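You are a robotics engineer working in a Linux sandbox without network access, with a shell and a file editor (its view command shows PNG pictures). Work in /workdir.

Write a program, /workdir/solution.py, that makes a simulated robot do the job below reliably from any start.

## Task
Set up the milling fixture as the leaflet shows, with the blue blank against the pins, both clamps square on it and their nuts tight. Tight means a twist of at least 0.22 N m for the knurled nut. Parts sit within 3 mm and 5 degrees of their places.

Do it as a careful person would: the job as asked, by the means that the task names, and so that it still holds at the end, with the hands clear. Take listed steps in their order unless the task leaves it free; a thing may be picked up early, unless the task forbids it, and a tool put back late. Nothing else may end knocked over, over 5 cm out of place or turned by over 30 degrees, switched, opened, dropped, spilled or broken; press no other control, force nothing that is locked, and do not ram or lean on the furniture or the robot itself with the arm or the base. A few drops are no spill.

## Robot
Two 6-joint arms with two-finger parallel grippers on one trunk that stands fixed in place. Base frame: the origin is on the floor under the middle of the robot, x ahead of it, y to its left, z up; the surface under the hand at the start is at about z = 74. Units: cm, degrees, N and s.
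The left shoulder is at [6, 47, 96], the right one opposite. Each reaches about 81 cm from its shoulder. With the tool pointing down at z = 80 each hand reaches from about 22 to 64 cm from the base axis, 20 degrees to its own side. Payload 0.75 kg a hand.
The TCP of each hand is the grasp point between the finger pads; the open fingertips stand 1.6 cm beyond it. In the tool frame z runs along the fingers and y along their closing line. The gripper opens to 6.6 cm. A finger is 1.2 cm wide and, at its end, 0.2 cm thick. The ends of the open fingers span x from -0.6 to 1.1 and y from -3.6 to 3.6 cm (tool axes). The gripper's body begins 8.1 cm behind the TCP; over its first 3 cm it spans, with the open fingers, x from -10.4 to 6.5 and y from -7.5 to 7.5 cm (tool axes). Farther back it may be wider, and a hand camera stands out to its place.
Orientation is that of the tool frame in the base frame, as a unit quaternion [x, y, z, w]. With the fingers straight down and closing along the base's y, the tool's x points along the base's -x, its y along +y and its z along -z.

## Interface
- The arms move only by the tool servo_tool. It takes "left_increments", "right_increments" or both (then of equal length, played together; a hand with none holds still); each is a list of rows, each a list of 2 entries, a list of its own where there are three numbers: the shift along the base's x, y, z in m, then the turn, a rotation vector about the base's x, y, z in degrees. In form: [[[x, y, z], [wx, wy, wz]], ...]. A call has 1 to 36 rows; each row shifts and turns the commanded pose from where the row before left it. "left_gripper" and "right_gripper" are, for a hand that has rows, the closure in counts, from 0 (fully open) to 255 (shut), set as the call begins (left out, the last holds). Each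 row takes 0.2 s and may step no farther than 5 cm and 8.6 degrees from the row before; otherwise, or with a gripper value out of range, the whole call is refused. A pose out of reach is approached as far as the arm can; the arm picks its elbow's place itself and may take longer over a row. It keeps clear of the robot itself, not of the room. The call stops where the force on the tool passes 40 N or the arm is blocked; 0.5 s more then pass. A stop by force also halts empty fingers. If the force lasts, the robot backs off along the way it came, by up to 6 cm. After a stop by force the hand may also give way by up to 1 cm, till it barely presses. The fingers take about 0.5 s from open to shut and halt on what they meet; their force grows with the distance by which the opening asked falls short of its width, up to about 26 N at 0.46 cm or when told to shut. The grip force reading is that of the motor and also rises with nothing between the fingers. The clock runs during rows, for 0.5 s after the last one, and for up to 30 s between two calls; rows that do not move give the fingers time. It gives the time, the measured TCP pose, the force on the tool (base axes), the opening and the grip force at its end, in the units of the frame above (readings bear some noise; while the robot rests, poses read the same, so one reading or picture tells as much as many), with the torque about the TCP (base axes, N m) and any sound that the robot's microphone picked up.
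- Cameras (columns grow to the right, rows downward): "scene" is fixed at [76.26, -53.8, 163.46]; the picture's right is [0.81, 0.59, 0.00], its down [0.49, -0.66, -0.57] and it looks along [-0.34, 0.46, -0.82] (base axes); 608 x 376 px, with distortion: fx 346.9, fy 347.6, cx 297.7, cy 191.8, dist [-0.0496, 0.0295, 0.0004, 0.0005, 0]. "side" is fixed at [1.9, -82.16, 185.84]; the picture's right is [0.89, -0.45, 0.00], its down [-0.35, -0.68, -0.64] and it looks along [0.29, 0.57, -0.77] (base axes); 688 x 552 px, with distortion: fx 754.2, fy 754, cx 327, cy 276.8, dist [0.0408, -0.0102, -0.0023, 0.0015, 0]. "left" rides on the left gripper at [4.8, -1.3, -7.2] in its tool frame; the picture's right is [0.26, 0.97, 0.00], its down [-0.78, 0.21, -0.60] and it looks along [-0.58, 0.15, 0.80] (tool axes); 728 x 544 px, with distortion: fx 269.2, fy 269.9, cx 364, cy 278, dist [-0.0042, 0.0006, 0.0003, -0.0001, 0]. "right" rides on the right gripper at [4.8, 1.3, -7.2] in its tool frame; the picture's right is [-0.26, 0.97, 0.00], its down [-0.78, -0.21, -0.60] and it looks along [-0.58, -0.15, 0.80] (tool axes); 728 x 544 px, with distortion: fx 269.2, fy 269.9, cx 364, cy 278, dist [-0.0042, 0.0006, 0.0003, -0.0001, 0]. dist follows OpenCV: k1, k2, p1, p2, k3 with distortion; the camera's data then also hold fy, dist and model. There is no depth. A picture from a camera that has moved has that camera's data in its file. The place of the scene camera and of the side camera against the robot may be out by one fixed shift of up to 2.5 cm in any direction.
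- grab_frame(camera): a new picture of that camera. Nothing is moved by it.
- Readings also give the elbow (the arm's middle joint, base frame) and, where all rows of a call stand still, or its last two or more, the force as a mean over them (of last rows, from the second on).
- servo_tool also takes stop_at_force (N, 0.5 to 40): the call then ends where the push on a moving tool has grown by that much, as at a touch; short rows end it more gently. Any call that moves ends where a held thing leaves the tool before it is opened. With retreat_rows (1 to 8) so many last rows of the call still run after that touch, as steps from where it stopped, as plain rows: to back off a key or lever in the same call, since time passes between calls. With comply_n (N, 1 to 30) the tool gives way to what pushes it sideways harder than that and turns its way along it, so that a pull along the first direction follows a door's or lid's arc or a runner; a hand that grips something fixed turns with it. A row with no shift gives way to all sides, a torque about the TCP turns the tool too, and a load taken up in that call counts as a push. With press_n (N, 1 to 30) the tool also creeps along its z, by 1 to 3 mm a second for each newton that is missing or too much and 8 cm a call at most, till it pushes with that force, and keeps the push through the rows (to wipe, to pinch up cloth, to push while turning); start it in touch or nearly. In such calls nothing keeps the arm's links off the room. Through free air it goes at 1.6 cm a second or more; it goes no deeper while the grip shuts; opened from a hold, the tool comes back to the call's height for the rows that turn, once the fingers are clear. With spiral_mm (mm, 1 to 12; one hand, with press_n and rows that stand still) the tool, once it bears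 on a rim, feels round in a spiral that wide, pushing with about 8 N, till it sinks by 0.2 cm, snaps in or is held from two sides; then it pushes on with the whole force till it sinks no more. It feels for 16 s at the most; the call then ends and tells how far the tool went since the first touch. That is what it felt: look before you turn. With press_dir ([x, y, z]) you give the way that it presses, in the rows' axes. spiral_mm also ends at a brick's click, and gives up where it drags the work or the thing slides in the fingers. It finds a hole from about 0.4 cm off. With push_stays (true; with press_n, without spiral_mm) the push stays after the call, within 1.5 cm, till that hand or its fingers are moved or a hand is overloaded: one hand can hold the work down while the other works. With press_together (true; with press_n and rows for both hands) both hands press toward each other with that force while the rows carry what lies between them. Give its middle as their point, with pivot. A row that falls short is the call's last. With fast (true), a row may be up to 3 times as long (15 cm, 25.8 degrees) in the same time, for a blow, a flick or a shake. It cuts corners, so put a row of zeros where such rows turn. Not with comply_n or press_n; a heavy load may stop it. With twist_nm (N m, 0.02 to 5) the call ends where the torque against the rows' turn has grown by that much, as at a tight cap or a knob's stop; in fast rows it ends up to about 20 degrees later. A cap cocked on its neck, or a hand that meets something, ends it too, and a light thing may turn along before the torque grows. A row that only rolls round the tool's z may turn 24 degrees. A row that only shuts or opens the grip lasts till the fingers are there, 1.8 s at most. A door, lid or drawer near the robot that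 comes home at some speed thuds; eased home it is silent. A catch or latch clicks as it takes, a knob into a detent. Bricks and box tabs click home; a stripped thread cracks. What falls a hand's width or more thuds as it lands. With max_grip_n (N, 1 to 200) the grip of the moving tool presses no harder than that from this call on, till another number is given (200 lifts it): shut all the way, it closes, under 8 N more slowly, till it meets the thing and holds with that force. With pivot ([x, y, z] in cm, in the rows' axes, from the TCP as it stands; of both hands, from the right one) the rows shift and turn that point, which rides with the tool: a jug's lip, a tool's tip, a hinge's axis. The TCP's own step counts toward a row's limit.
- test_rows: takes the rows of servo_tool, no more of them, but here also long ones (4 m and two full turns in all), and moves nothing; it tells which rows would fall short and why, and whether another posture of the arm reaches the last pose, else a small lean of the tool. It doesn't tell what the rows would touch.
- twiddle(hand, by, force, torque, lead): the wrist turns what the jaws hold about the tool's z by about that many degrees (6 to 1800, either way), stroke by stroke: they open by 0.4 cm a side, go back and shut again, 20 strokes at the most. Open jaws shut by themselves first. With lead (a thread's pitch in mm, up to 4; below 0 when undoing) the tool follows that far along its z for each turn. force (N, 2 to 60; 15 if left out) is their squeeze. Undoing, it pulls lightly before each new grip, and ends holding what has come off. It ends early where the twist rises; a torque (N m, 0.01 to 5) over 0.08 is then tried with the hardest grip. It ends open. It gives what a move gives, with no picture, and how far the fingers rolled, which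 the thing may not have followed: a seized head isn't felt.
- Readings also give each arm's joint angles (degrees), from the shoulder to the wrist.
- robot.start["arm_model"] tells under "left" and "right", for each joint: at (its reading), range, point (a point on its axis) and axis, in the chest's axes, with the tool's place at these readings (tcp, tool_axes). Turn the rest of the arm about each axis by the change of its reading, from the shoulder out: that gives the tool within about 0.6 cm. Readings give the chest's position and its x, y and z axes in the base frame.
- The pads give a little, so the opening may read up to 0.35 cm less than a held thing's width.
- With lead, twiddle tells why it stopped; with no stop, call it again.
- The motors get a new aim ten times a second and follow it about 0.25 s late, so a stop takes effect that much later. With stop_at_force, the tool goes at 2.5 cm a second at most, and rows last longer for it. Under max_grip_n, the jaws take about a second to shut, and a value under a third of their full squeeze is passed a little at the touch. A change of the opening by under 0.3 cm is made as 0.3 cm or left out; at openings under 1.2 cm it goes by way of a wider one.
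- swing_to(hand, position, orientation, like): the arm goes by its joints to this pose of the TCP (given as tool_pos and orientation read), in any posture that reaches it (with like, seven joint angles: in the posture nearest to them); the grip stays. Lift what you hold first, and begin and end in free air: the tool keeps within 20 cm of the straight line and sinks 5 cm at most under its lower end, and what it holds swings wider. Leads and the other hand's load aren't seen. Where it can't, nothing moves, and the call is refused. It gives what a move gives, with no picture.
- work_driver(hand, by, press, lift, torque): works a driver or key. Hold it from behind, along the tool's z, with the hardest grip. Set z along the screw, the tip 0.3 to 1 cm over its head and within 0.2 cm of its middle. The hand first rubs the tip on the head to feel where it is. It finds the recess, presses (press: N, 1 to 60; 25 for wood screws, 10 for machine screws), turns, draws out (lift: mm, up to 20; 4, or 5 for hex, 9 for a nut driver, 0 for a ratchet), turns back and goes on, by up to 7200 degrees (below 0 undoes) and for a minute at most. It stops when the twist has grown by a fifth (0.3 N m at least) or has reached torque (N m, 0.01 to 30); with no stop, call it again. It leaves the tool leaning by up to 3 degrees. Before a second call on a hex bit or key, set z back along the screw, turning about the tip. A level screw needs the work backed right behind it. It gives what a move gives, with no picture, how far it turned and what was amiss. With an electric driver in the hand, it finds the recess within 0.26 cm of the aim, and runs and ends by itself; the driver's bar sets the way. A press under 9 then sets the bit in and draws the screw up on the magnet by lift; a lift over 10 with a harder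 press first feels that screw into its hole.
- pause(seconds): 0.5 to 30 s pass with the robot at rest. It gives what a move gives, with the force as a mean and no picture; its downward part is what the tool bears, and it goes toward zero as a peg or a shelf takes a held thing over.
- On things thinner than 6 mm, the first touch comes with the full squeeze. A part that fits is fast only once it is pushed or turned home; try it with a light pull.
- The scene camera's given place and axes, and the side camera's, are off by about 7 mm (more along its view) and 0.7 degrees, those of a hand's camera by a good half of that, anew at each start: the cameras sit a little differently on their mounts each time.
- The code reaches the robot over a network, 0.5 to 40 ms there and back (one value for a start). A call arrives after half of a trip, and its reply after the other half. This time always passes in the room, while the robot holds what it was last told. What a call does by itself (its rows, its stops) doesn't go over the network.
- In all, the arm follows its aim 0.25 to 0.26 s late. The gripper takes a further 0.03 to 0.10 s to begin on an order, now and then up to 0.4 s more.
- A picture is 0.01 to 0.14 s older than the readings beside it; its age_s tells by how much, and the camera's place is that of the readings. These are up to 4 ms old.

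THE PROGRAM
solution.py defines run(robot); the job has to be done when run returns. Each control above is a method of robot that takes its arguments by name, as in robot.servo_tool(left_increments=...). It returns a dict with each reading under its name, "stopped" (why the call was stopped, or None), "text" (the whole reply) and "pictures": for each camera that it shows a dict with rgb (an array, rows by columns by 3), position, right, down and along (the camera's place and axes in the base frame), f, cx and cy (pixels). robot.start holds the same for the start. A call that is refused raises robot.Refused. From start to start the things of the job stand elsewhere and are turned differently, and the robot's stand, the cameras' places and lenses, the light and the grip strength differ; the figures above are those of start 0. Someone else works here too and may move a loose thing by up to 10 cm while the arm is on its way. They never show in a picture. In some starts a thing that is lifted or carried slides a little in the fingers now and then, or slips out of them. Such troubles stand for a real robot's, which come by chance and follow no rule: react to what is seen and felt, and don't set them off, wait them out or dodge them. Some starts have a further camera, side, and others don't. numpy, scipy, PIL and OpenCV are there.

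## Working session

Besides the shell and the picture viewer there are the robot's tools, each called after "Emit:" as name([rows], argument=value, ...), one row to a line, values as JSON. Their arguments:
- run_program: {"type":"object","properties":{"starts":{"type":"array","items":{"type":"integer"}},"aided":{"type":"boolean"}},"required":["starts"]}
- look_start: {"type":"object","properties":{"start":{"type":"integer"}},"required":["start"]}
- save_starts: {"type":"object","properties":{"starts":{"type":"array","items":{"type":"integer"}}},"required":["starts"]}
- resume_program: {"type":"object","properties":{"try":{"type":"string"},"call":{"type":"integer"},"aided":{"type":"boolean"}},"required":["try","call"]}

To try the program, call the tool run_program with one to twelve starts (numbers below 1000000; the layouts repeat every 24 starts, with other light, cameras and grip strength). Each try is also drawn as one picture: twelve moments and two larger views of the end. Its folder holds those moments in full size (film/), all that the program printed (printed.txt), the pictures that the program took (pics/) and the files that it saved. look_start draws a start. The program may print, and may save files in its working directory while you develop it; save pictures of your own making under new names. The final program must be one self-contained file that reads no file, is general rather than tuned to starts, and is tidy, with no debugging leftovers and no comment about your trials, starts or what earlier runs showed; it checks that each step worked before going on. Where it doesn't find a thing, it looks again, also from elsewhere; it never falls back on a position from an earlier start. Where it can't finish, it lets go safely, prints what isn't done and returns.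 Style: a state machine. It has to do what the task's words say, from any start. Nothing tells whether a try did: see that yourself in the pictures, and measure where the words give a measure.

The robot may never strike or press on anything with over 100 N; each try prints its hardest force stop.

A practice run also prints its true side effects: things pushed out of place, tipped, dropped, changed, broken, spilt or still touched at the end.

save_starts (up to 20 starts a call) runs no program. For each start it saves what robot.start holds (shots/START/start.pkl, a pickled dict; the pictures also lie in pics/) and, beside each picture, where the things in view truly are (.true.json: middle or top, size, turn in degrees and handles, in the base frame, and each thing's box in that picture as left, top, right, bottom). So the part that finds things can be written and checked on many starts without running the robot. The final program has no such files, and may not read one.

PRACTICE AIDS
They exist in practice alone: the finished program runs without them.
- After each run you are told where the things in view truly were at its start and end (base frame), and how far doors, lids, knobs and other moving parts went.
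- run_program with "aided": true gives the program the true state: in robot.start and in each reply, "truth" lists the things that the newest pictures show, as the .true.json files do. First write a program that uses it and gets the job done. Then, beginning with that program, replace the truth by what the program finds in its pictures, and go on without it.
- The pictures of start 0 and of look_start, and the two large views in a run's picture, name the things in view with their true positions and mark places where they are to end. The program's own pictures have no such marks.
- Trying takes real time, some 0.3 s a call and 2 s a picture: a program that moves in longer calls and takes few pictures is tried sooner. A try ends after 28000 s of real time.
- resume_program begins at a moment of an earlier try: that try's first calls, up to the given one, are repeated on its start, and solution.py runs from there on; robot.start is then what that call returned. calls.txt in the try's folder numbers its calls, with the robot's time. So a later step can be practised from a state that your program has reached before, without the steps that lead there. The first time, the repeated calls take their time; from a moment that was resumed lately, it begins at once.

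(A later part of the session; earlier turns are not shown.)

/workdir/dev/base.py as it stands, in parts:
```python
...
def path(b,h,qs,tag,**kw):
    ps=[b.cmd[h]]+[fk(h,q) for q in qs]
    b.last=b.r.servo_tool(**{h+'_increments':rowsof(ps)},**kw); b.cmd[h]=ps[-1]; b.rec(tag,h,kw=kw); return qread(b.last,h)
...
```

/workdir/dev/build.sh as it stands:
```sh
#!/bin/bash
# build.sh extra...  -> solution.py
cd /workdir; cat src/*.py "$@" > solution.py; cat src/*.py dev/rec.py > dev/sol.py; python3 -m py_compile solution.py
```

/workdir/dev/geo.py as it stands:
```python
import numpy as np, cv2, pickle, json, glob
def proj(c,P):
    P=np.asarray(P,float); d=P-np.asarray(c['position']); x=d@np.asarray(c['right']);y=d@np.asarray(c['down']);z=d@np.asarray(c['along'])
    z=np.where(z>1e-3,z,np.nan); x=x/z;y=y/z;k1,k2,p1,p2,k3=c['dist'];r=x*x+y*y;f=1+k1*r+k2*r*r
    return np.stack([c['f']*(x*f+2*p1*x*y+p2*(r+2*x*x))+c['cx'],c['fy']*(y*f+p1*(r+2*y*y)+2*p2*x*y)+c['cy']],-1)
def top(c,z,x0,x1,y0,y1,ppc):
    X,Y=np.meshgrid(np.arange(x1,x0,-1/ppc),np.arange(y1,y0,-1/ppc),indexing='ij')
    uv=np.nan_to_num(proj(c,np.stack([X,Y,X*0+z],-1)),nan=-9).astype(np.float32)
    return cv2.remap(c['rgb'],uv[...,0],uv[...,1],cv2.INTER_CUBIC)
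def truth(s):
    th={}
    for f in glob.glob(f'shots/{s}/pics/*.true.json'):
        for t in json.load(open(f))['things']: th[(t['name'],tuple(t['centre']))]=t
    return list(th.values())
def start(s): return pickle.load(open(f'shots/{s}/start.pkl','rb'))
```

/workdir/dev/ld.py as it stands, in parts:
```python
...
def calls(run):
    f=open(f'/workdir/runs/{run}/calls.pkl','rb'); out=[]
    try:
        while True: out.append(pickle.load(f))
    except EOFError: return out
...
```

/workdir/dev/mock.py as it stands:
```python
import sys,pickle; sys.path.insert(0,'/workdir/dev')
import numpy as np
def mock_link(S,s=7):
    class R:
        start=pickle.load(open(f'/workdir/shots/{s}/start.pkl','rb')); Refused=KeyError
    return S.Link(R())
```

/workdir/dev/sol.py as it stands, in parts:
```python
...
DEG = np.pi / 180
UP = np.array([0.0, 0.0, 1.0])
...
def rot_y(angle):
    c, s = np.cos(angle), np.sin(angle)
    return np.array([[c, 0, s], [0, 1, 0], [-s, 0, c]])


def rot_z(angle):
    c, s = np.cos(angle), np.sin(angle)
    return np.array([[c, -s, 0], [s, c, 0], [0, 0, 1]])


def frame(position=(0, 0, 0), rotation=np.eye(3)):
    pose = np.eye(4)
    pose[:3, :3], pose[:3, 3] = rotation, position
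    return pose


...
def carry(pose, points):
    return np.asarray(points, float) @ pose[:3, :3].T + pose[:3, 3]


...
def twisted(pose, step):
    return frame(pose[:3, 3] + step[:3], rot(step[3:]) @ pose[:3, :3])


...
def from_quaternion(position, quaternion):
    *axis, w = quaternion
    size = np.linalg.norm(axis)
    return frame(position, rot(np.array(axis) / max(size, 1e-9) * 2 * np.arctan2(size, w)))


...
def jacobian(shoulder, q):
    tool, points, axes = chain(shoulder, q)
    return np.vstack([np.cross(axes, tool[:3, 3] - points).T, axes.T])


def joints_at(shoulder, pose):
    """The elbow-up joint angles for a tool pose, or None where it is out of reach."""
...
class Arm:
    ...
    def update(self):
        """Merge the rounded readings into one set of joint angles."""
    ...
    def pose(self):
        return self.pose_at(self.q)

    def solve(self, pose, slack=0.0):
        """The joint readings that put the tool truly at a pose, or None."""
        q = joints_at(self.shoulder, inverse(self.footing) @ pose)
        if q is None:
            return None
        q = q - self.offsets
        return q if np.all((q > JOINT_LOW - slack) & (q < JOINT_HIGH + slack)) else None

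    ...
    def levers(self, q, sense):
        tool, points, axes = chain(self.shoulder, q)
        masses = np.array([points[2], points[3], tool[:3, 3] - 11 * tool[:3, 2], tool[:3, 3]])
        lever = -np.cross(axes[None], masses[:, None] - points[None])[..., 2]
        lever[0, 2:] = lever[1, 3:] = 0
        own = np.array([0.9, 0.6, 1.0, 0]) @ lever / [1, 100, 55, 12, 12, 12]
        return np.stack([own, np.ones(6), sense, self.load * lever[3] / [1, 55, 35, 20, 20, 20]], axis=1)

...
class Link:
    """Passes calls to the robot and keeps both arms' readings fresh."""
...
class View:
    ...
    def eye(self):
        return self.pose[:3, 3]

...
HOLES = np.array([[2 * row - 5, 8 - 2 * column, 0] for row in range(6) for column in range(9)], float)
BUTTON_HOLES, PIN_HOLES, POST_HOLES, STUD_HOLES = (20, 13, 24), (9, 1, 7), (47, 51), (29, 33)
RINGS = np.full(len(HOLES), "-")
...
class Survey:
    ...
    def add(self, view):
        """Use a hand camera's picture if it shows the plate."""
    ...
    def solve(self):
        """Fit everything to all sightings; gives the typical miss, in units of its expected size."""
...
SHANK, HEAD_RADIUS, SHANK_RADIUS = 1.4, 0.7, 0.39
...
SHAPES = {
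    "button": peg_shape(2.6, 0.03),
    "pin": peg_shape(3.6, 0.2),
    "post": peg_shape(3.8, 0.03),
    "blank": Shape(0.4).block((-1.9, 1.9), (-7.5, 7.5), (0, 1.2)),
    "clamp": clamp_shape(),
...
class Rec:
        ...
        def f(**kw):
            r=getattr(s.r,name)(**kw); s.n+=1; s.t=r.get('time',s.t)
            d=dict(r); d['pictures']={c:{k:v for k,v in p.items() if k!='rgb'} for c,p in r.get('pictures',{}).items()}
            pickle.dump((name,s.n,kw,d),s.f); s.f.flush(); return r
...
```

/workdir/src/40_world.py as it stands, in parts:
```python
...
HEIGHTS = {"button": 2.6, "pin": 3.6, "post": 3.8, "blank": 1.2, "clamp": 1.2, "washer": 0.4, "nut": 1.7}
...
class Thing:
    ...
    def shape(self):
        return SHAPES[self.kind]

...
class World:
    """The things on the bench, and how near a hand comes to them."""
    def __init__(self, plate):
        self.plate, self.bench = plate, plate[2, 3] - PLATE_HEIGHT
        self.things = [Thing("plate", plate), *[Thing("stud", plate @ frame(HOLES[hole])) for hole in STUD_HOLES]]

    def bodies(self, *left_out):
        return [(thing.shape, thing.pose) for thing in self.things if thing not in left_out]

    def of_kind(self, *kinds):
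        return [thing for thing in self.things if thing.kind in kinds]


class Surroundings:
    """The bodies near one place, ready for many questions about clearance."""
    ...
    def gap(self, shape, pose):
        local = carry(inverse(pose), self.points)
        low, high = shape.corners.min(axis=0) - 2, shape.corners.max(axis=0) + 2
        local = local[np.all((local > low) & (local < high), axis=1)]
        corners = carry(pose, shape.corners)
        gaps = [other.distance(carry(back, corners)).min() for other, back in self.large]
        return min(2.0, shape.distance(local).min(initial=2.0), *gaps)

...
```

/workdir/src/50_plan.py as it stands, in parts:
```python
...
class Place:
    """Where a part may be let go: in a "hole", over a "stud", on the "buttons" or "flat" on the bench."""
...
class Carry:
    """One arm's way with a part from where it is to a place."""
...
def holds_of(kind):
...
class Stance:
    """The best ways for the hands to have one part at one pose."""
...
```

```bash
cd /workdir; cat >> src/50_plan.py <<'E'


TAKING, LEAVING = ((0.7, 0), (0.45, 0.6), (0.3, 1.5)), ((0.35, 0),)
RELAY_COST = 4.0


def ranked(stance, arms):
    """Each arm and hold that is possible in a stance, the cheapest first."""
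    ways = [(stance.best(arm, hold)[0] + hold.cost, arm, hold) for arm in arms for hold in holds_of(stance.kind)]
    return sorted([way for way in ways if way[0] < np.inf], key=lambda way: way[0])


def cheapest(ways, stance):
    """The way that is best when it also has to serve in another stance."""
    best = (np.inf, None, None)
    for cost, arm, hold in ways:
        if cost < best[0]:
            best = min(best, (cost + stance.best(arm, hold)[0], arm, hold), key=lambda way: way[0])
    return best


def relay_places(world, part, arms):
    """Free places that both arms reach, each with the cost of leaving the part there."""
    places = []
    if part.kind in PEGS:
        for hole in np.flatnonzero((RINGS == "-") & (HOLES[:, 0] < -2)):
            places.append((0, Place(world.plate @ frame(HOLES[hole] - SHANK * UP), "hole")))
    spots = [spot for spot in world.free_spots if np.hypot(*(spot - part.middle)[:2]) > 0]
    spots.sort(key=lambda spot: max(np.linalg.norm(spot - arm.shoulder) for arm in arms))
    angles = np.arange(0, {"blank": 180, "clamp": 360}.get(part.kind, 1), 22.5) * DEG
    used = 0
    for spot in spots:
        poses = [frame(spot, rot_z(angle)) @ frame(-part.shape.middle * [1, 1, 0]) for angle in angles]
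        around = Surroundings(world.bodies(part), spot)
        poses = [pose for pose in poses if around.gap(part.shape, pose) > 1.5 and world.on_bench(part.shape, pose)]
        places += [(3 * (part.kind in PEGS), Place(pose, "flat")) for pose in poses]
        used += bool(poses)
        if used >= 10:
            break
    return [(cost, place) for cost, place in places
            if not any(np.hypot(*(other.middle - place.pose[:3, 3])[:2]) < 1.5 for other in world.of_kind(*PEGS))]


def plan_carry(world, arms, part, goal):
    """The next carry on the best way to the goal: straight there, or to a place where the part is taken anew."""
    start, end = Stance(world, part, part.pose, TAKING), Stance(world, part, goal.pose, LEAVING)
    firsts = ranked(start, arms)
    best, choice = np.inf, None
    cost, arm, hold = cheapest(firsts, end)
    if cost < np.inf:
        best, choice = cost, (arm, hold, goal, end)
    if firsts and best > RELAY_COST + firsts[0][0]:
        lasts = ranked(end, arms)[:12]
        for extra, place in relay_places(world, part, arms):
            middle = Stance(world, part, place.pose, TAKING)
            cost, arm, hold = cheapest(firsts[:20], middle)
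            cost += RELAY_COST + extra
            if cost < best:
                cost += min(cheapest(lasts, middle)[0], 100)
            if cost < best:
                best, choice = cost, (arm, hold, place, middle)
    if choice is None:
        return None
    arm, hold, place, stance = choice
    plan_carry.cost = best
    return Carry(arm, hold, *start.best(arm, hold)[1:], place, stance.best(arm, hold)[1])
E
python3 - <<'E'
p='src/40_world.py'; s=open(p).read()
s=s.replace('''    def bodies(self, *left_out):''','''        self.front = plate[0, 3] - 20

    @property
    def free_spots(self):
        return [np.array([x, y, self.bench]) for x in np.arange(self.front + 3, 60, 2.5) for y in range(-30, 31, 3)]

    def on_bench(self, shape, pose):
        return carry(pose, shape.corners)[:, 0].min() > self.front + 1

    def goals(self):
        """The leaflet's steps in their order: the kind of part, and its place."""
        def place(point, height, landing):
            return Place(self.plate @ frame(np.add(point, height * UP)), landing)

        steps = [(kind, place(HOLES[hole], -SHANK, "hole"))
                 for kind, holes in zip(PEGS, (BUTTON_HOLES, PIN_HOLES, POST_HOLES)) for hole in holes]
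        steps.append(("blank", place([-2.4, -0.2, 0], 1.2, "buttons")))
        return steps + [(kind, place(HOLES[hole], height, "stud"))
                        for kind, height in (("clamp", 2.4), ("washer", 3.6), ("nut", 4.0)) for hole in STUD_HOLES]

    def bodies(self, *left_out):''').replace("STUD_HOLES]]\n\n        self.front","STUD_HOLES]]\n        self.front")
open(p,'w').write(s)
E
cat > dev/lay.py <<'E'
import sys,os,time; sys.path.insert(0,'/workdir/dev')
from ld import *
import geo; os.chdir('/workdir')
from mock import mock_link
PL={0:(44.5,-10),1:(55.5,-.5),2:(45,10),3:(44,10),4:(50,0),5:(45,10),6:(45,-10),7:(50,0),8:(45,10),9:(44.5,-10),10:(55,0),11:(50,0),12:(44,10),13:(45,10.5),14:(50,-5),15:(45,-5),16:(45,9.5),17:(50,5.5),18:(45,-10),19:(50,0),20:(40,-15),21:(44,10),22:(50,0),23:(55,5)}
NAME={'rest button':'button','locating pin':'pin','heel post':'post','blued blank':'blank','strap clamp':'clamp','thick washer':'washer','knurled nut':'nut','pin stand':'stand','washer board':'board'}
def true_things(s,bench=74.0):
    out=[]
    for t in geo.truth(s%24):
        k=NAME[t['name']]; R=rot_z((t['yaw']+(90 if k in('blank','clamp') else 0))*DEG)
        if k in PEGS and t['tilt']>45: P=frame([*t['centre'][:2],bench+.7],rot_z(t['yaw']*DEG)@rot_y(np.pi/2))@frame([0,0,-HEIGHTS[k]/2]); print(t) if 0 else 0
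        else: P=frame([*t['centre'][:2],t['foot_top_z'][0]-74+bench],R)@frame([-SHAPES[k].middle[0],0,0])
        out.append(Thing(k,P))
    return out
def world(s):
    W=World(frame([*PL[s],76.4])); W.things+=true_things(s)
    if not W.of_kind('board'):
        a,b=[w.pose[:3,3] for w in W.of_kind('washer')]; W.things.append(Thing('board',frame([*(a+b)[:2]/2,74],rot_z(np.arctan2(*(a-b)[1::-1])))))
    W.front=min(t.middle[0] for t in W.of_kind(*PEGS,'washer'))-3
    return W
if __name__=='__main__':
  arms=list(mock_link(S).arms.values())
  for s in map(int,sys.argv[1:]):
    W=world(s); line=''; t0=time.time()
    for kind,goal in W.goals():
        loose=[t for t in W.of_kind(kind) if not t.placed]; part=min(loose,key=lambda t:np.linalg.norm(t.middle-goal.pose[:3,3]))
        line+=f' {kind[:2]}'
        for i in range(4):
            c=plan_carry(W,arms,part,goal)
            if c is None: line+='[NONE d=%.0f]'%min(np.hypot(*(part.middle-a.shoulder)[:2]) for a in arms); break
            ax=c.hold.pose[:3,2]; line+=f'{c.arm.side[0].upper()}{np.arctan2(ax[0],-ax[2])/-DEG:.0f}'+(f'({plan_carry.cost:.0f})' if i==0 and plan_carry.cost>3.5 else '')
            part.pose=c.place.pose
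            if c.place is goal: break
            line+='>'+c.place.landing[0]
        part.pose=goal.pose; part.placed=True
    print(s,PL[s],f'{time.time()-t0:.0f}s',line,flush=True)
E
bash dev/build.sh; export OMP_NUM_THREADS=1 OPENBLAS_NUM_THREADS=1; python3 dev/lay.py 0 1 2 3 4 5 6 7 8 9 10 11 > /tmp/a.txt 2>&1 & python3 dev/lay.py 12 13 14 15 16 17 18 19 20 21 22 23 > /tmp/b.txt 2>&1; wait; cat /tmp/a.txt /tmp/b.txt; python3 - <<'E'
import sys; sys.path.insert(0,'/workdir/dev'); import geo
for s in (3,4,6,16,20,22): print(s,[ {k:t[k] for k in ('name','centre','yaw','tilt','size')} for t in geo.truth(s) if t['tilt']>10])
E
```

```text
0 (44.5, -10) 9s  buL25(4) buR0(4) buL45(7) piL10 piR35 piL40 poR18 poR0 blR30 clR10 clR0 waR0 waR0 nuR0 nuR0
1 (55.5, -0.5) 11s  buL25(4) buL30(4) buL40(5) piL18 piL25 piL40 poL50(5) poL25(8)>hR45 bl[NONE d=65] clR10(7)>fL40 clR40 waR50(7) waR35 nuR40 nuR25
2 (45, 10) 8s  buL0(4) buL0(4) buL0(4) piL0 piL0 piL0 poL10 poL10 bl[NONE d=72] clR0(4)>fL0 clR45(4) waL35 waR40(4) nuR45 nuR30
3 (44, 10) 7s  buL0(4) buL0(4) buL0(4) piL0 piL50 piL0 poL0 poL10 blR10(4)>fL0 clR18(4)>fL0 clR45 waL40(5) waR35(4) nuR45 nuR25
4 (50, 0) 16s  buL18(4) buL18(4) buL30(4) piL0 piL10 piL-50(8) poL35 poL10(5)>hR35 blR35(5) clR0(4)>fL25 clR25 waR40(5) waR25 nuR35 nuR18
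5 (45, 10) 7s  buL18(4) buL25(4) buL0(4) piL0 piL0 piL0 poL0 poL10 bl[NONE d=64] clR0(4)>fL0 clR0(4)>fL10 waL40(4) waR40(4) nuR45 nuR30
6 (45, -10) 11s  buR10(7) buR-50(11) buR40(5) piL18 piR35 piL45 poR35 poR45 blR30 clR10 clR0 waR0 waR0 nuR0 nuR10
7 (50, 0) 15s  buL18(4) buL18(4) buL30(4) piL0 piL0 piL30 poL35 poL10(5)>hR35 blR35(5) clL40 clR0(7)>fR25 waR40(5) waR25 nuR35 nuR18
8 (45, 10) 7s  buL18(6) buL0(4) buL0(4) piL0 piL0 piL0 poL0 poL10 bl[NONE d=69] clL40 clR0(4)>fL10 waL40(5) waR40(4) nuR45 nuR30
9 (44.5, -10) 9s  buR18(4) buL35(4) buL45(6) piR10 piL18 piL40 poR10 poR18 blR0 clR0 clR0 waR0 waR0 nuR0 nuR0
10 (55, 0) 11s  buL25(4) buL35(4) buL40(5) piL10 piL18 piL35 poL45(5) poL18(7)>hR45 bl[NONE d=65] clR0(9)>fL40 clR40 waL50(7) waR35 nuR40 nuR30
11 (50, 0) 15s  buL18(4) buL18(4) buL30(4) piL0 piL25 piL40 poL35 poL10(5)>hR35 blR30 clR25(5)>fL25 clR25 waR40(5) waR25 nuR35 nuR18
12 (44, 10) 7s  buL25(4) buL18(4) buL0(4) piL0 piL0 piL0 poL40 poL10 bl[NONE d=63] clR0(4)>fL0 clR40(4) waL40(4) waR35(4) nuR45 nuR25
13 (45, 10.5) 9s  buL0(4) buL0(4) buL0(4) piL0 piL0 piL0 poL0 poL10 blR0(4)>fL0 clR18(4)>fL0 clR10(4)>fL10 waL35(4) waR40(4) nuR45 nuR30
14 (50, -5) 16s  buR18(4) buL30(4) buL40(5) piL10 piL25 piL40 poL45 poL18(5)>hR18 blR18 clR40 clR10 waR35 waR10 nuR25 nuR10
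15 (45, -5) 11s  buL30(7) buR0(4) buL35(4) piL10 piL10 piL30 poL30 poR35 blR30 clR35 clR0 waR18 waR0 nuR18 nuR0
16 (45, 9.5) 8s  buL0(4) buL35(5) buL18(4) piL0 piL0 piL50(6) poL0 poL10 blR35(7)>fL0 clR0(4)>fL0 clR45 waL18 waL35 nuR45 nuR25
17 (50, 5.5) 6s  buL25(4) buL18(4) buL35(4) piL0 piL0 piL18 poL18 poR45 blR30(5)>fL10 clR40(7)>fL10 clR40 waL40(4) waR35(4) nuR45 nuR25
18 (45, -10) 11s  buR0(4) buR18(4) buL45(6) piL18 piL18 piL45 poR30 poL25(4)>hR0 blR10 clR10 clR0 waR0 waR0 nuR10 nuR0
19 (50, 0) 9s  buL18(4) buL18(4) buR18(4) piL0 piL18 piL30 poL35 poL10(5)>hR35 bl[NONE d=67] clR0(4)>fL25 clR25 waR40(5) waR25 nuR35 nuR18
20 (40, -15) 19s  buR18(4) bu[NONE d=55] buL0(11)>fR0 pi[NONE d=48] piR30 piL30(5)>hR0 poR10 poR0 blR18 clR10 clR0 waR0 waR10 nuR0 nuR0
21 (44, 10) 8s  buL0(4) buL18(4) buL0(4) piL0 piL0 piL0 poL40 poL18 blR40(6)>fL0 clR18(4)>fL0 clR0(4)>fL10 waL40(4) waR35(4) nuR45 nuR25
22 (50, 0) 12s  bu[NONE d=56] buL18(4) buL30(4) piL0 piL18 piL30 poL35 poR40 bl[NONE d=63] clR0(4)>fL25 clR30 waR40(5) waR25 nuR35 nuR18
23 (55, 5) 17s  buL18(4) buL18(4) buL30(4) piL10 piL0 piL25 poL40 poL35(12)>hR50 bl[NONE d=72] clR30(5)>fL25 clR0(7)>fL45 waR0(7)>fL30 waR45(5) nuR10(4)>fL18 nuR35
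3 [{'name': 'locating pin', 'centre': [29.9, 37.2, 74.7], 'yaw': -106.0, 'tilt': 90, 'size': [1.4, 1.4, 3.6]}]
4 [{'name': 'locating pin', 'centre': [38.7, 28.8, 74.7], 'yaw': 84.0, 'tilt': 90, 'size': [1.4, 1.4, 3.6]}]
6 [{'name': 'rest button', 'centre': [56.6, -16.9, 74.7], 'yaw': -101.0, 'tilt': 90, 'size': [1.4, 1.4, 2.6]}]
16 [{'name': 'locating pin', 'centre': [26.7, 45.3, 74.7], 'yaw': -112.0, 'tilt': 90, 'size': [1.4, 1.4, 3.6]}]
20 [{'name': 'rest button', 'centre': [48.1, 11.2, 74.7], 'yaw': -75.0, 'tilt': 90, 'size': [1.4, 1.4, 2.6]}, {'name': 'locating pin', 'centre': [28.7, 4.5, 74.7], 'yaw': 106.0, 'tilt': 90, 'size': [1.4, 1.4, 3.6]}]
22 [{'name': 'rest button', 'centre': [39.4, 2.0, 74.7], 'yaw': -86.0, 'tilt': 90, 'size': [1.4, 1.4, 2.6]}]
```

```bash
cd /workdir; cat > /tmp/f.py <<'E'
import sys,os,time; sys.path.insert(0,'/workdir/dev')
from ld import *
C=calls('011_start7')+calls('012_start7')[1:]
class R: start=C[0][3]; Refused=KeyError
l=Link(R()); a=l.arms['left']; side='left'; prev=a.q; pc=prev
for name,n,kw,r in C[1:]:
    if name=='swing_to' and kw['hand']==side: a.aim=from_quaternion(kw['position'],kw['orientation'])
    for s,w in kw.get(side+'_increments',[]): a.aim=twisted(a.aim,np.r_[np.array(s)*100,np.array(w)*DEG])
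    if 'time' in r:
        l.reading=r; a.update()
        if side+'_increments' in kw and 60<n<135:
            c=joints_at(a.shoulder,a.aim); f=lambda v,d=2:' '.join(f'{x:{d+4}.{d}f}' for x in v)
            print(n,len(kw[side+'_increments']),'q',f(a.q/DEG,0),'| dc',f((c-pc)/DEG,1),'| lag',f((c-a.q)/DEG)); pc=c
E
python3 /tmp/f.py
```

```text
61 1 q  -53   42   79   40   34  -64 | dc  -2.8  32.6   1.1  40.5 -63.0 -13.4 | lag   0.14  -1.99  -0.96   0.38  -0.06   0.10
62 3 q  -53   39   78   37   37  -59 | dc   0.0  -3.3  -0.8  -3.3   3.5   4.2 | lag   0.18  -1.96  -1.01   0.23  -0.16   0.12
63 25 q    4    6  133  -48   46  118 | dc  57.3 -32.0  56.3 -85.5   8.9 178.2 | lag   0.51  -1.09   0.13  -0.72   0.11   0.71
64 6 q    4   17  134  -59   39  133 | dc   0.0  12.0   1.6 -10.6  -7.1  14.6 | lag   0.31  -0.22   0.13  -0.50   0.02   0.43
66 7 q    4   23  135  -66   37  142 | dc   0.2   5.8   0.2  -6.6  -2.4   8.9 | lag   0.35  -0.42  -0.05  -0.13   0.21   0.15
68 1 q    4   23  135  -66   36  142 | dc   0.0   0.0   0.0   0.0   0.0   0.0 | lag   0.23  -0.47  -0.08   0.08   0.23   0.06
69 4 q    4   17  135  -59   39  134 | dc   0.2  -7.2   0.4   6.5   2.7  -9.0 | lag   0.39  -1.48   0.11   0.01   0.23  -0.39
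71 7 q    5    3  132  -45   50  114 | dc  -0.0 -14.3  -3.5  13.8   9.9 -19.6 | lag   0.07  -1.31  -0.39  -0.37  -0.24   0.10
72 12 q  -43   40   74  -34   39   60 | dc -48.0  37.7 -58.9  11.6 -10.8 -54.2 | lag  -0.21  -0.94  -0.98  -0.02  -0.26  -0.62
73 6 q  -43   47   76  -42   32   70 | dc   0.8   7.2   2.7  -8.3  -6.9  10.6 | lag   0.23  -0.42  -0.48  -0.03  -0.13   0.07
75 4 q  -43   48   76  -44   30   72 | dc  -0.7   1.8  -1.1  -1.3  -0.9   1.7 | lag  -0.32  -0.36  -1.44   0.36   0.27  -0.27
76 2 q  -43   49   76  -44   30   73 | dc   0.7   0.5  -0.0  -0.3  -0.0   0.6 | lag   0.34  -0.33  -1.20   0.14   0.22  -0.10
77 3 q  -43   49   75  -44   30   73 | dc   0.0   0.5  -0.1  -0.7  -0.3   0.6 | lag   0.29  -0.41  -0.96  -0.27  -0.07   0.17
79 1 q  -43   49   75  -45   30   73 | dc   0.0   0.0   0.0   0.0   0.0   0.0 | lag   0.30  -0.46  -0.95   0.15   0.04  -0.00
80 4 q  -43   46   75  -41   33   68 | dc   0.0  -5.5   0.1   4.1   2.7  -5.5 | lag   0.17  -2.45  -0.50   0.25  -0.39  -0.80
82 1 q  -43   46   75  -40   33   67 | dc   0.0   0.0   0.0   0.0   0.0   0.0 | lag   0.14  -2.33  -0.26  -0.72  -0.43   0.29
83 3 q  -43   42   73  -34   38   61 | dc   0.1  -3.7  -1.5   5.0   4.0  -6.1 | lag   0.17  -2.37  -0.09  -0.92  -0.64   0.88
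84 10 q  -21    9  125  -40   45  106 | dc  21.4 -31.6  52.8  -5.5   7.5  45.8 | lag   0.41  -0.90   0.44  -1.07  -0.31   1.28
85 6 q  -21   19  127  -49   37  119 | dc   0.1  10.7   1.9  -9.2  -7.6  12.3 | lag   0.33  -0.09   0.26  -0.93  -0.29   0.89
87 6 q  -21   24  128  -56   33  127 | dc   0.0   5.3   0.2  -6.2  -3.1   7.7 | lag   0.34  -0.09  -0.15  -0.33   0.25   0.49
89 1 q  -21   24  128  -56   33  127 | dc   0.0   0.0   0.0   0.0   0.0   0.0 | lag   0.35  -0.08  -0.19  -0.29   0.29   0.30
90 4 q  -21   18  128  -49   37  118 | dc  -0.0  -6.8  -0.3   6.2   2.9  -8.0 | lag   0.19  -1.24  -0.50  -0.84  -0.16   0.78
92 6 q  -21    7  125  -37   47  103 | dc   0.1 -12.3  -3.0  12.0  10.7 -16.5 | lag   0.33  -1.54  -0.70  -0.47   0.14   0.06
93 19 q  -54   47   57   16   43  -25 | dc -33.9  42.0 -68.9  54.7  -4.1 -128.3 | lag  -0.45  -0.25  -1.72   0.51  -0.05  -0.42
94 6 q  -54   54   59   19   35  -29 | dc  -0.0   6.0   3.6   3.0  -8.4  -3.9 | lag  -0.31  -0.60   0.04   0.54  -0.62  -0.41
96 4 q  -54   56   58   20   35  -29 | dc   0.8   2.5  -2.4  -0.2  -0.2   0.2 | lag   0.32  -0.22  -1.31  -0.08  -0.16   0.05
97 3 q  -54   56   58   20   35  -30 | dc   0.0   0.4  -0.0  -0.1  -0.4  -0.2 | lag   0.36  -0.02  -1.01  -0.37  -0.34   0.04
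99 2 q  -54   56   61   24   30  -34 | dc   0.0   0.0   0.0   0.0   0.0   0.0 | lag   0.63  -0.22  -3.95  -4.56   4.25   4.85
102 1 q  -54   56   61   24   30  -34 | dc  -0.7  -1.1   3.4   4.7  -4.6  -4.6 | lag  -0.02  -1.30  -0.51   0.09  -0.35   0.20
103 4 q  -54   53   61   22   33  -31 | dc  -0.0  -4.3  -0.4  -2.1   3.5   2.8 | lag  -0.02  -2.41  -0.82   0.45  -0.32   0.08
105 1 q  -54   53   60   22   33  -31 | dc   0.0   0.0   0.0   0.0   0.0   0.0 | lag  -0.04  -2.24  -0.79   0.21   0.11   0.06
106 4 q  -54   49   59   19   38  -28 | dc   0.0  -3.7  -1.5  -2.3   4.6   3.1 | lag  -0.02  -2.47  -0.78   0.48  -0.39  -0.09
107 11 q  -30   12  115    3   51   -0 | dc  24.8 -35.8  56.4 -17.3  14.3  28.3 | lag   0.18  -1.34  -0.35  -0.34   0.44   0.29
108 4 q  -30   19  117    3   43   -0 | dc  -0.7   7.9   2.3  -0.1  -8.8   0.0 | lag  -0.22  -0.23  -0.06  -0.17  -0.02   0.28
110 4 q  -30   23  118    3   38   -0 | dc   0.7   4.2   0.9  -0.0  -5.2   0.0 | lag   0.37  -0.17  -0.11  -0.18   0.02   0.11
112 1 q  -30   23  118    3   38   -0 | dc   0.0   0.0   0.0   0.0   0.0   0.0 | lag   0.32  -0.27  -0.13  -0.18  -0.20   0.10
113 4 q  -30   19  117    2   43    0 | dc   0.0  -5.7  -1.4   0.1   5.4   0.1 | lag   0.21  -1.43  -0.87   0.13  -0.07  -0.25
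115 6 q  -30   10  114    2   56    1 | dc   0.1  -8.7  -3.8  -0.1  12.6   0.3 | lag   0.00  -1.47  -0.92  -0.05  -0.10  -0.04
116 11 q  -45   50   45    3   83   -0 | dc -15.7  40.6 -67.8   0.1  27.1  -1.1 | lag  -0.31  -1.09  -0.61  -0.01   0.09  -0.24
117 6 q  -45   54   51    3   74   -0 | dc   0.7   3.4   6.5  -0.0  -9.3   0.7 | lag   0.37  -1.01   0.32  -0.17  -0.18   0.17
119 4 q  -45   54   53    3   71   -0 | dc   0.0   0.8   1.5   0.0  -2.6   0.0 | lag   0.27  -0.73  -0.06  -0.07  -0.20   0.06
120 2 q  -45   54   53    3   71   -0 | dc   0.0   0.3   0.1  -0.0  -0.5  -0.6 | lag   0.29  -0.66  -0.00  -0.07  -0.37  -0.40
121 3 q  -45   55   53    3   70   -0 | dc   0.0   0.3   0.1  -0.0  -0.5  -0.0 | lag   0.26  -0.71  -0.09   0.00  -0.14  -0.30
123 1 q  -45   55   53    3   70   -0 | dc   0.0   0.0   0.0   0.0   0.0   0.0 | lag   0.25  -0.83  -0.11  -0.16   0.06  -0.12
124 4 q  -45   52   52    3   74   -0 | dc   0.0  -4.2  -2.3   0.2   4.3  -0.3 | lag   0.26  -2.10  -1.43  -0.11   0.30  -0.41
126 1 q  -45   52   52    3   74   -0 | dc   0.0   0.0   0.0   0.0   0.0   0.0 | lag   0.26  -2.07  -1.37   0.07   0.23  -0.43
127 3 q  -45   50   49    3   79   -0 | dc  -0.0  -2.2  -2.3  -0.1   4.6   0.0 | lag   0.25  -2.64  -0.27  -0.00  -0.32  -0.41
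128 12 q  -40   15  113  -16   47   78 | dc   4.9 -34.8  64.3 -19.0 -32.3  79.7 | lag   0.41  -1.69   0.29  -0.58  -0.31   0.46
129 4 q  -40   21  115  -19   39   83 | dc   0.1   7.7   2.2  -3.1  -7.9   4.3 | lag   0.35  -0.23  -0.06  -0.26   0.08   0.25
131 6 q  -40   25  116  -21   35   85 | dc  -0.1   4.3   0.6  -2.5  -4.5   3.1 | lag   0.24  -0.15  -0.15  -0.80  -0.21   1.02
133 1 q  -40   25  116  -22   35   86 | dc   0.0   0.0   0.0   0.0   0.0   0.0 | lag   0.24  -0.30  -0.18  -0.19  -0.27   0.30
134 4 q  -40   21  116  -19   39   83 | dc   0.1  -5.8  -1.1   2.4   4.8  -3.6 | lag   0.31  -1.33  -0.96  -0.05   0.03  -0.16
```

```bash
cd /workdir; cat > /tmp/f.py <<'E'
import sys,os,time; sys.path.insert(0,'/workdir/dev')
from ld import *
for runs,side in ((['011_start7','012_start7'],'left'),(['010_start4'],'left'),(['010_start4'],'right'),(['010_start7'],'right')):
    C=calls(runs[0])+sum([calls(r)[1:] for r in runs[1:]],[])
    class R: start=C[0][3]; Refused=KeyError
    l=Link(R()); a=l.arms[side]; pq=a.q; D=[]
    for name,n,kw,r in C[1:]:
        if name=='swing_to' and kw['hand']==side: a.aim=from_quaternion(kw['position'],kw['orientation'])
        for s,w in kw.get(side+'_increments',[]): a.aim=twisted(a.aim,np.r_[np.array(s)*100,np.array(w)*DEG])
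        if 'time' in r:
            l.reading=r; a.update()
            if side+'_increments' in kw and 'press_n' not in kw and len(kw[side+'_increments'])>3 and abs(a.force[2])<3:
                c=joints_at(a.shoulder,a.aim); D.append((a.q,c-a.q,a.q-pq,a.levers(a.q,np.sign(a.q-pq)),a.aim))
            pq=a.q
    q,lag,dq,X,aim=[np.array(x) for x in zip(*D)]; ok=(np.abs(dq)>1.0*DEG); ok&=np.abs(lag).max(1,keepdims=True)<3*DEG
    res=np.full(lag.shape,np.nan); co=[]
    for j in range(6):
        A=X[ok[:,j],j,:3]; w=np.linalg.solve(A.T@A+1e-3*np.eye(3),A.T@lag[ok[:,j],j]); res[ok[:,j],j]=lag[ok[:,j],j]-A@w; co.append(w/DEG)
    print(runs,side,len(q),'std',np.nanstd(res,0)/DEG); print(np.array(co).T)
    full=~np.isnan(res).any(1); print('corr',full.sum()); print(np.corrcoef(res[full].T))
    J=np.array([jacobian(a.shoulder,x) for x in q[full]]); e=np.einsum('nij,nj->ni',J,res[full]); ew=np.einsum('nij,nj->ni',J[:,:,3:],res[full][:,3:]); eb=e-ew
    print('pos err mm total',e[:,:3].std(0)*10,'wrist',ew[:,:3].std(0)*10,'big',eb[:,:3].std(0)*10, 'rot deg',e[:,3:].std(0)/DEG)
E
python3 /tmp/f.py
```

```text
['011_start7', '012_start7'] left 69 std [0.14 0.25 0.4  0.29 0.26 0.36]
[[ 0.   -1.4  -0.55 -1.5  -0.7   0.  ]
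 [ 0.09  0.19 -0.07  0.04 -0.03  0.02]
 [ 0.35  0.75  0.41  0.11  0.04  0.35]]
corr 20
[[ 1.   -0.33  0.29  0.17 -0.45 -0.01]
 [-0.33  1.   -0.69 -0.27  0.64  0.18]
 [ 0.29 -0.69  1.   -0.22 -0.93  0.24]
 [ 0.17 -0.27 -0.22  1.    0.09 -0.78]
 [-0.45  0.64 -0.93  0.09  1.   -0.16]
 [-0.01  0.18  0.24 -0.78 -0.16  1.  ]]
pos err mm total [1.04 1.   1.55] wrist [0.89 0.81 0.44] big [1.56 1.65 1.78] rot deg [0.11 0.2  0.19]
['010_start4'] left 44 std [0.1  0.16 0.24 0.24 0.17 0.28]
[[ 0.   -1.38 -0.91 -1.   -0.52  0.  ]
 [-0.01  0.26  0.14 -0.02 -0.02 -0.  ]
 [ 0.29  0.77  0.43  0.33  0.08  0.46]]
corr 13
[[ 1.   -0.28  0.22 -0.27 -0.09  0.25]
 [-0.28  1.   -0.47  0.54 -0.09 -0.43]
 [ 0.22 -0.47  1.   -0.35 -0.73  0.08]
 [-0.27  0.54 -0.35  1.    0.12 -0.78]
 [-0.09 -0.09 -0.73  0.12  1.    0.18]
 [ 0.25 -0.43  0.08 -0.78  0.18  1.  ]]
pos err mm total [0.57 0.61 1.26] wrist [0.55 0.63 0.15] big [0.7  0.86 1.29] rot deg [0.16 0.1  0.11]
['010_start4'] right 20 std [0.14 0.23 0.4  0.24 0.25 0.35]
[[ 0.   -1.25 -1.15 -1.18 -0.41  0.  ]
 [-0.    0.15  0.28  0.08  0.04  0.  ]
 [ 0.32  0.83  0.53  0.21  0.05  0.38]]
corr 10
[[ 1.   -0.73  0.05 -0.51  0.04  0.73]
 [-0.73  1.   -0.29 -0.12  0.09 -0.11]
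 [ 0.05 -0.29  1.    0.42 -0.64 -0.19]
 [-0.51 -0.12  0.42  1.    0.   -0.93]
 [ 0.04  0.09 -0.64  0.    1.   -0.06]
 [ 0.73 -0.11 -0.19 -0.93 -0.06  1.  ]]
pos err mm total [0.91 0.47 0.89] wrist [0.52 0.46 0.24] big [0.96 0.79 0.86] rot deg [0.1  0.17 0.07]
['010_start7'] right 31 std [0.15 0.26 0.32 0.19 0.24 0.27]
[[ 0.   -1.92  0.31 -0.49 -1.1  -0.  ]
 [ 0.07  0.86 -1.08  0.04  0.08  0.02]
 [ 0.29  0.87  0.61  0.14  0.14  0.31]]
corr 19
[[ 1.   -0.02 -0.3  -0.21  0.06  0.74]
 [-0.02  1.   -0.53  0.11  0.19 -0.07]
 [-0.3  -0.53  1.    0.19 -0.7  -0.4 ]
 [-0.21  0.11  0.19  1.   -0.11 -0.61]
 [ 0.06  0.19 -0.7  -0.11  1.    0.26]
 [ 0.74 -0.07 -0.4  -0.61  0.26  1.  ]]
pos err mm total [0.86 1.06 1.41] wrist [0.7  0.57 0.2 ] big [1.16 1.27 1.54] rot deg [0.12 0.17 0.12]
```

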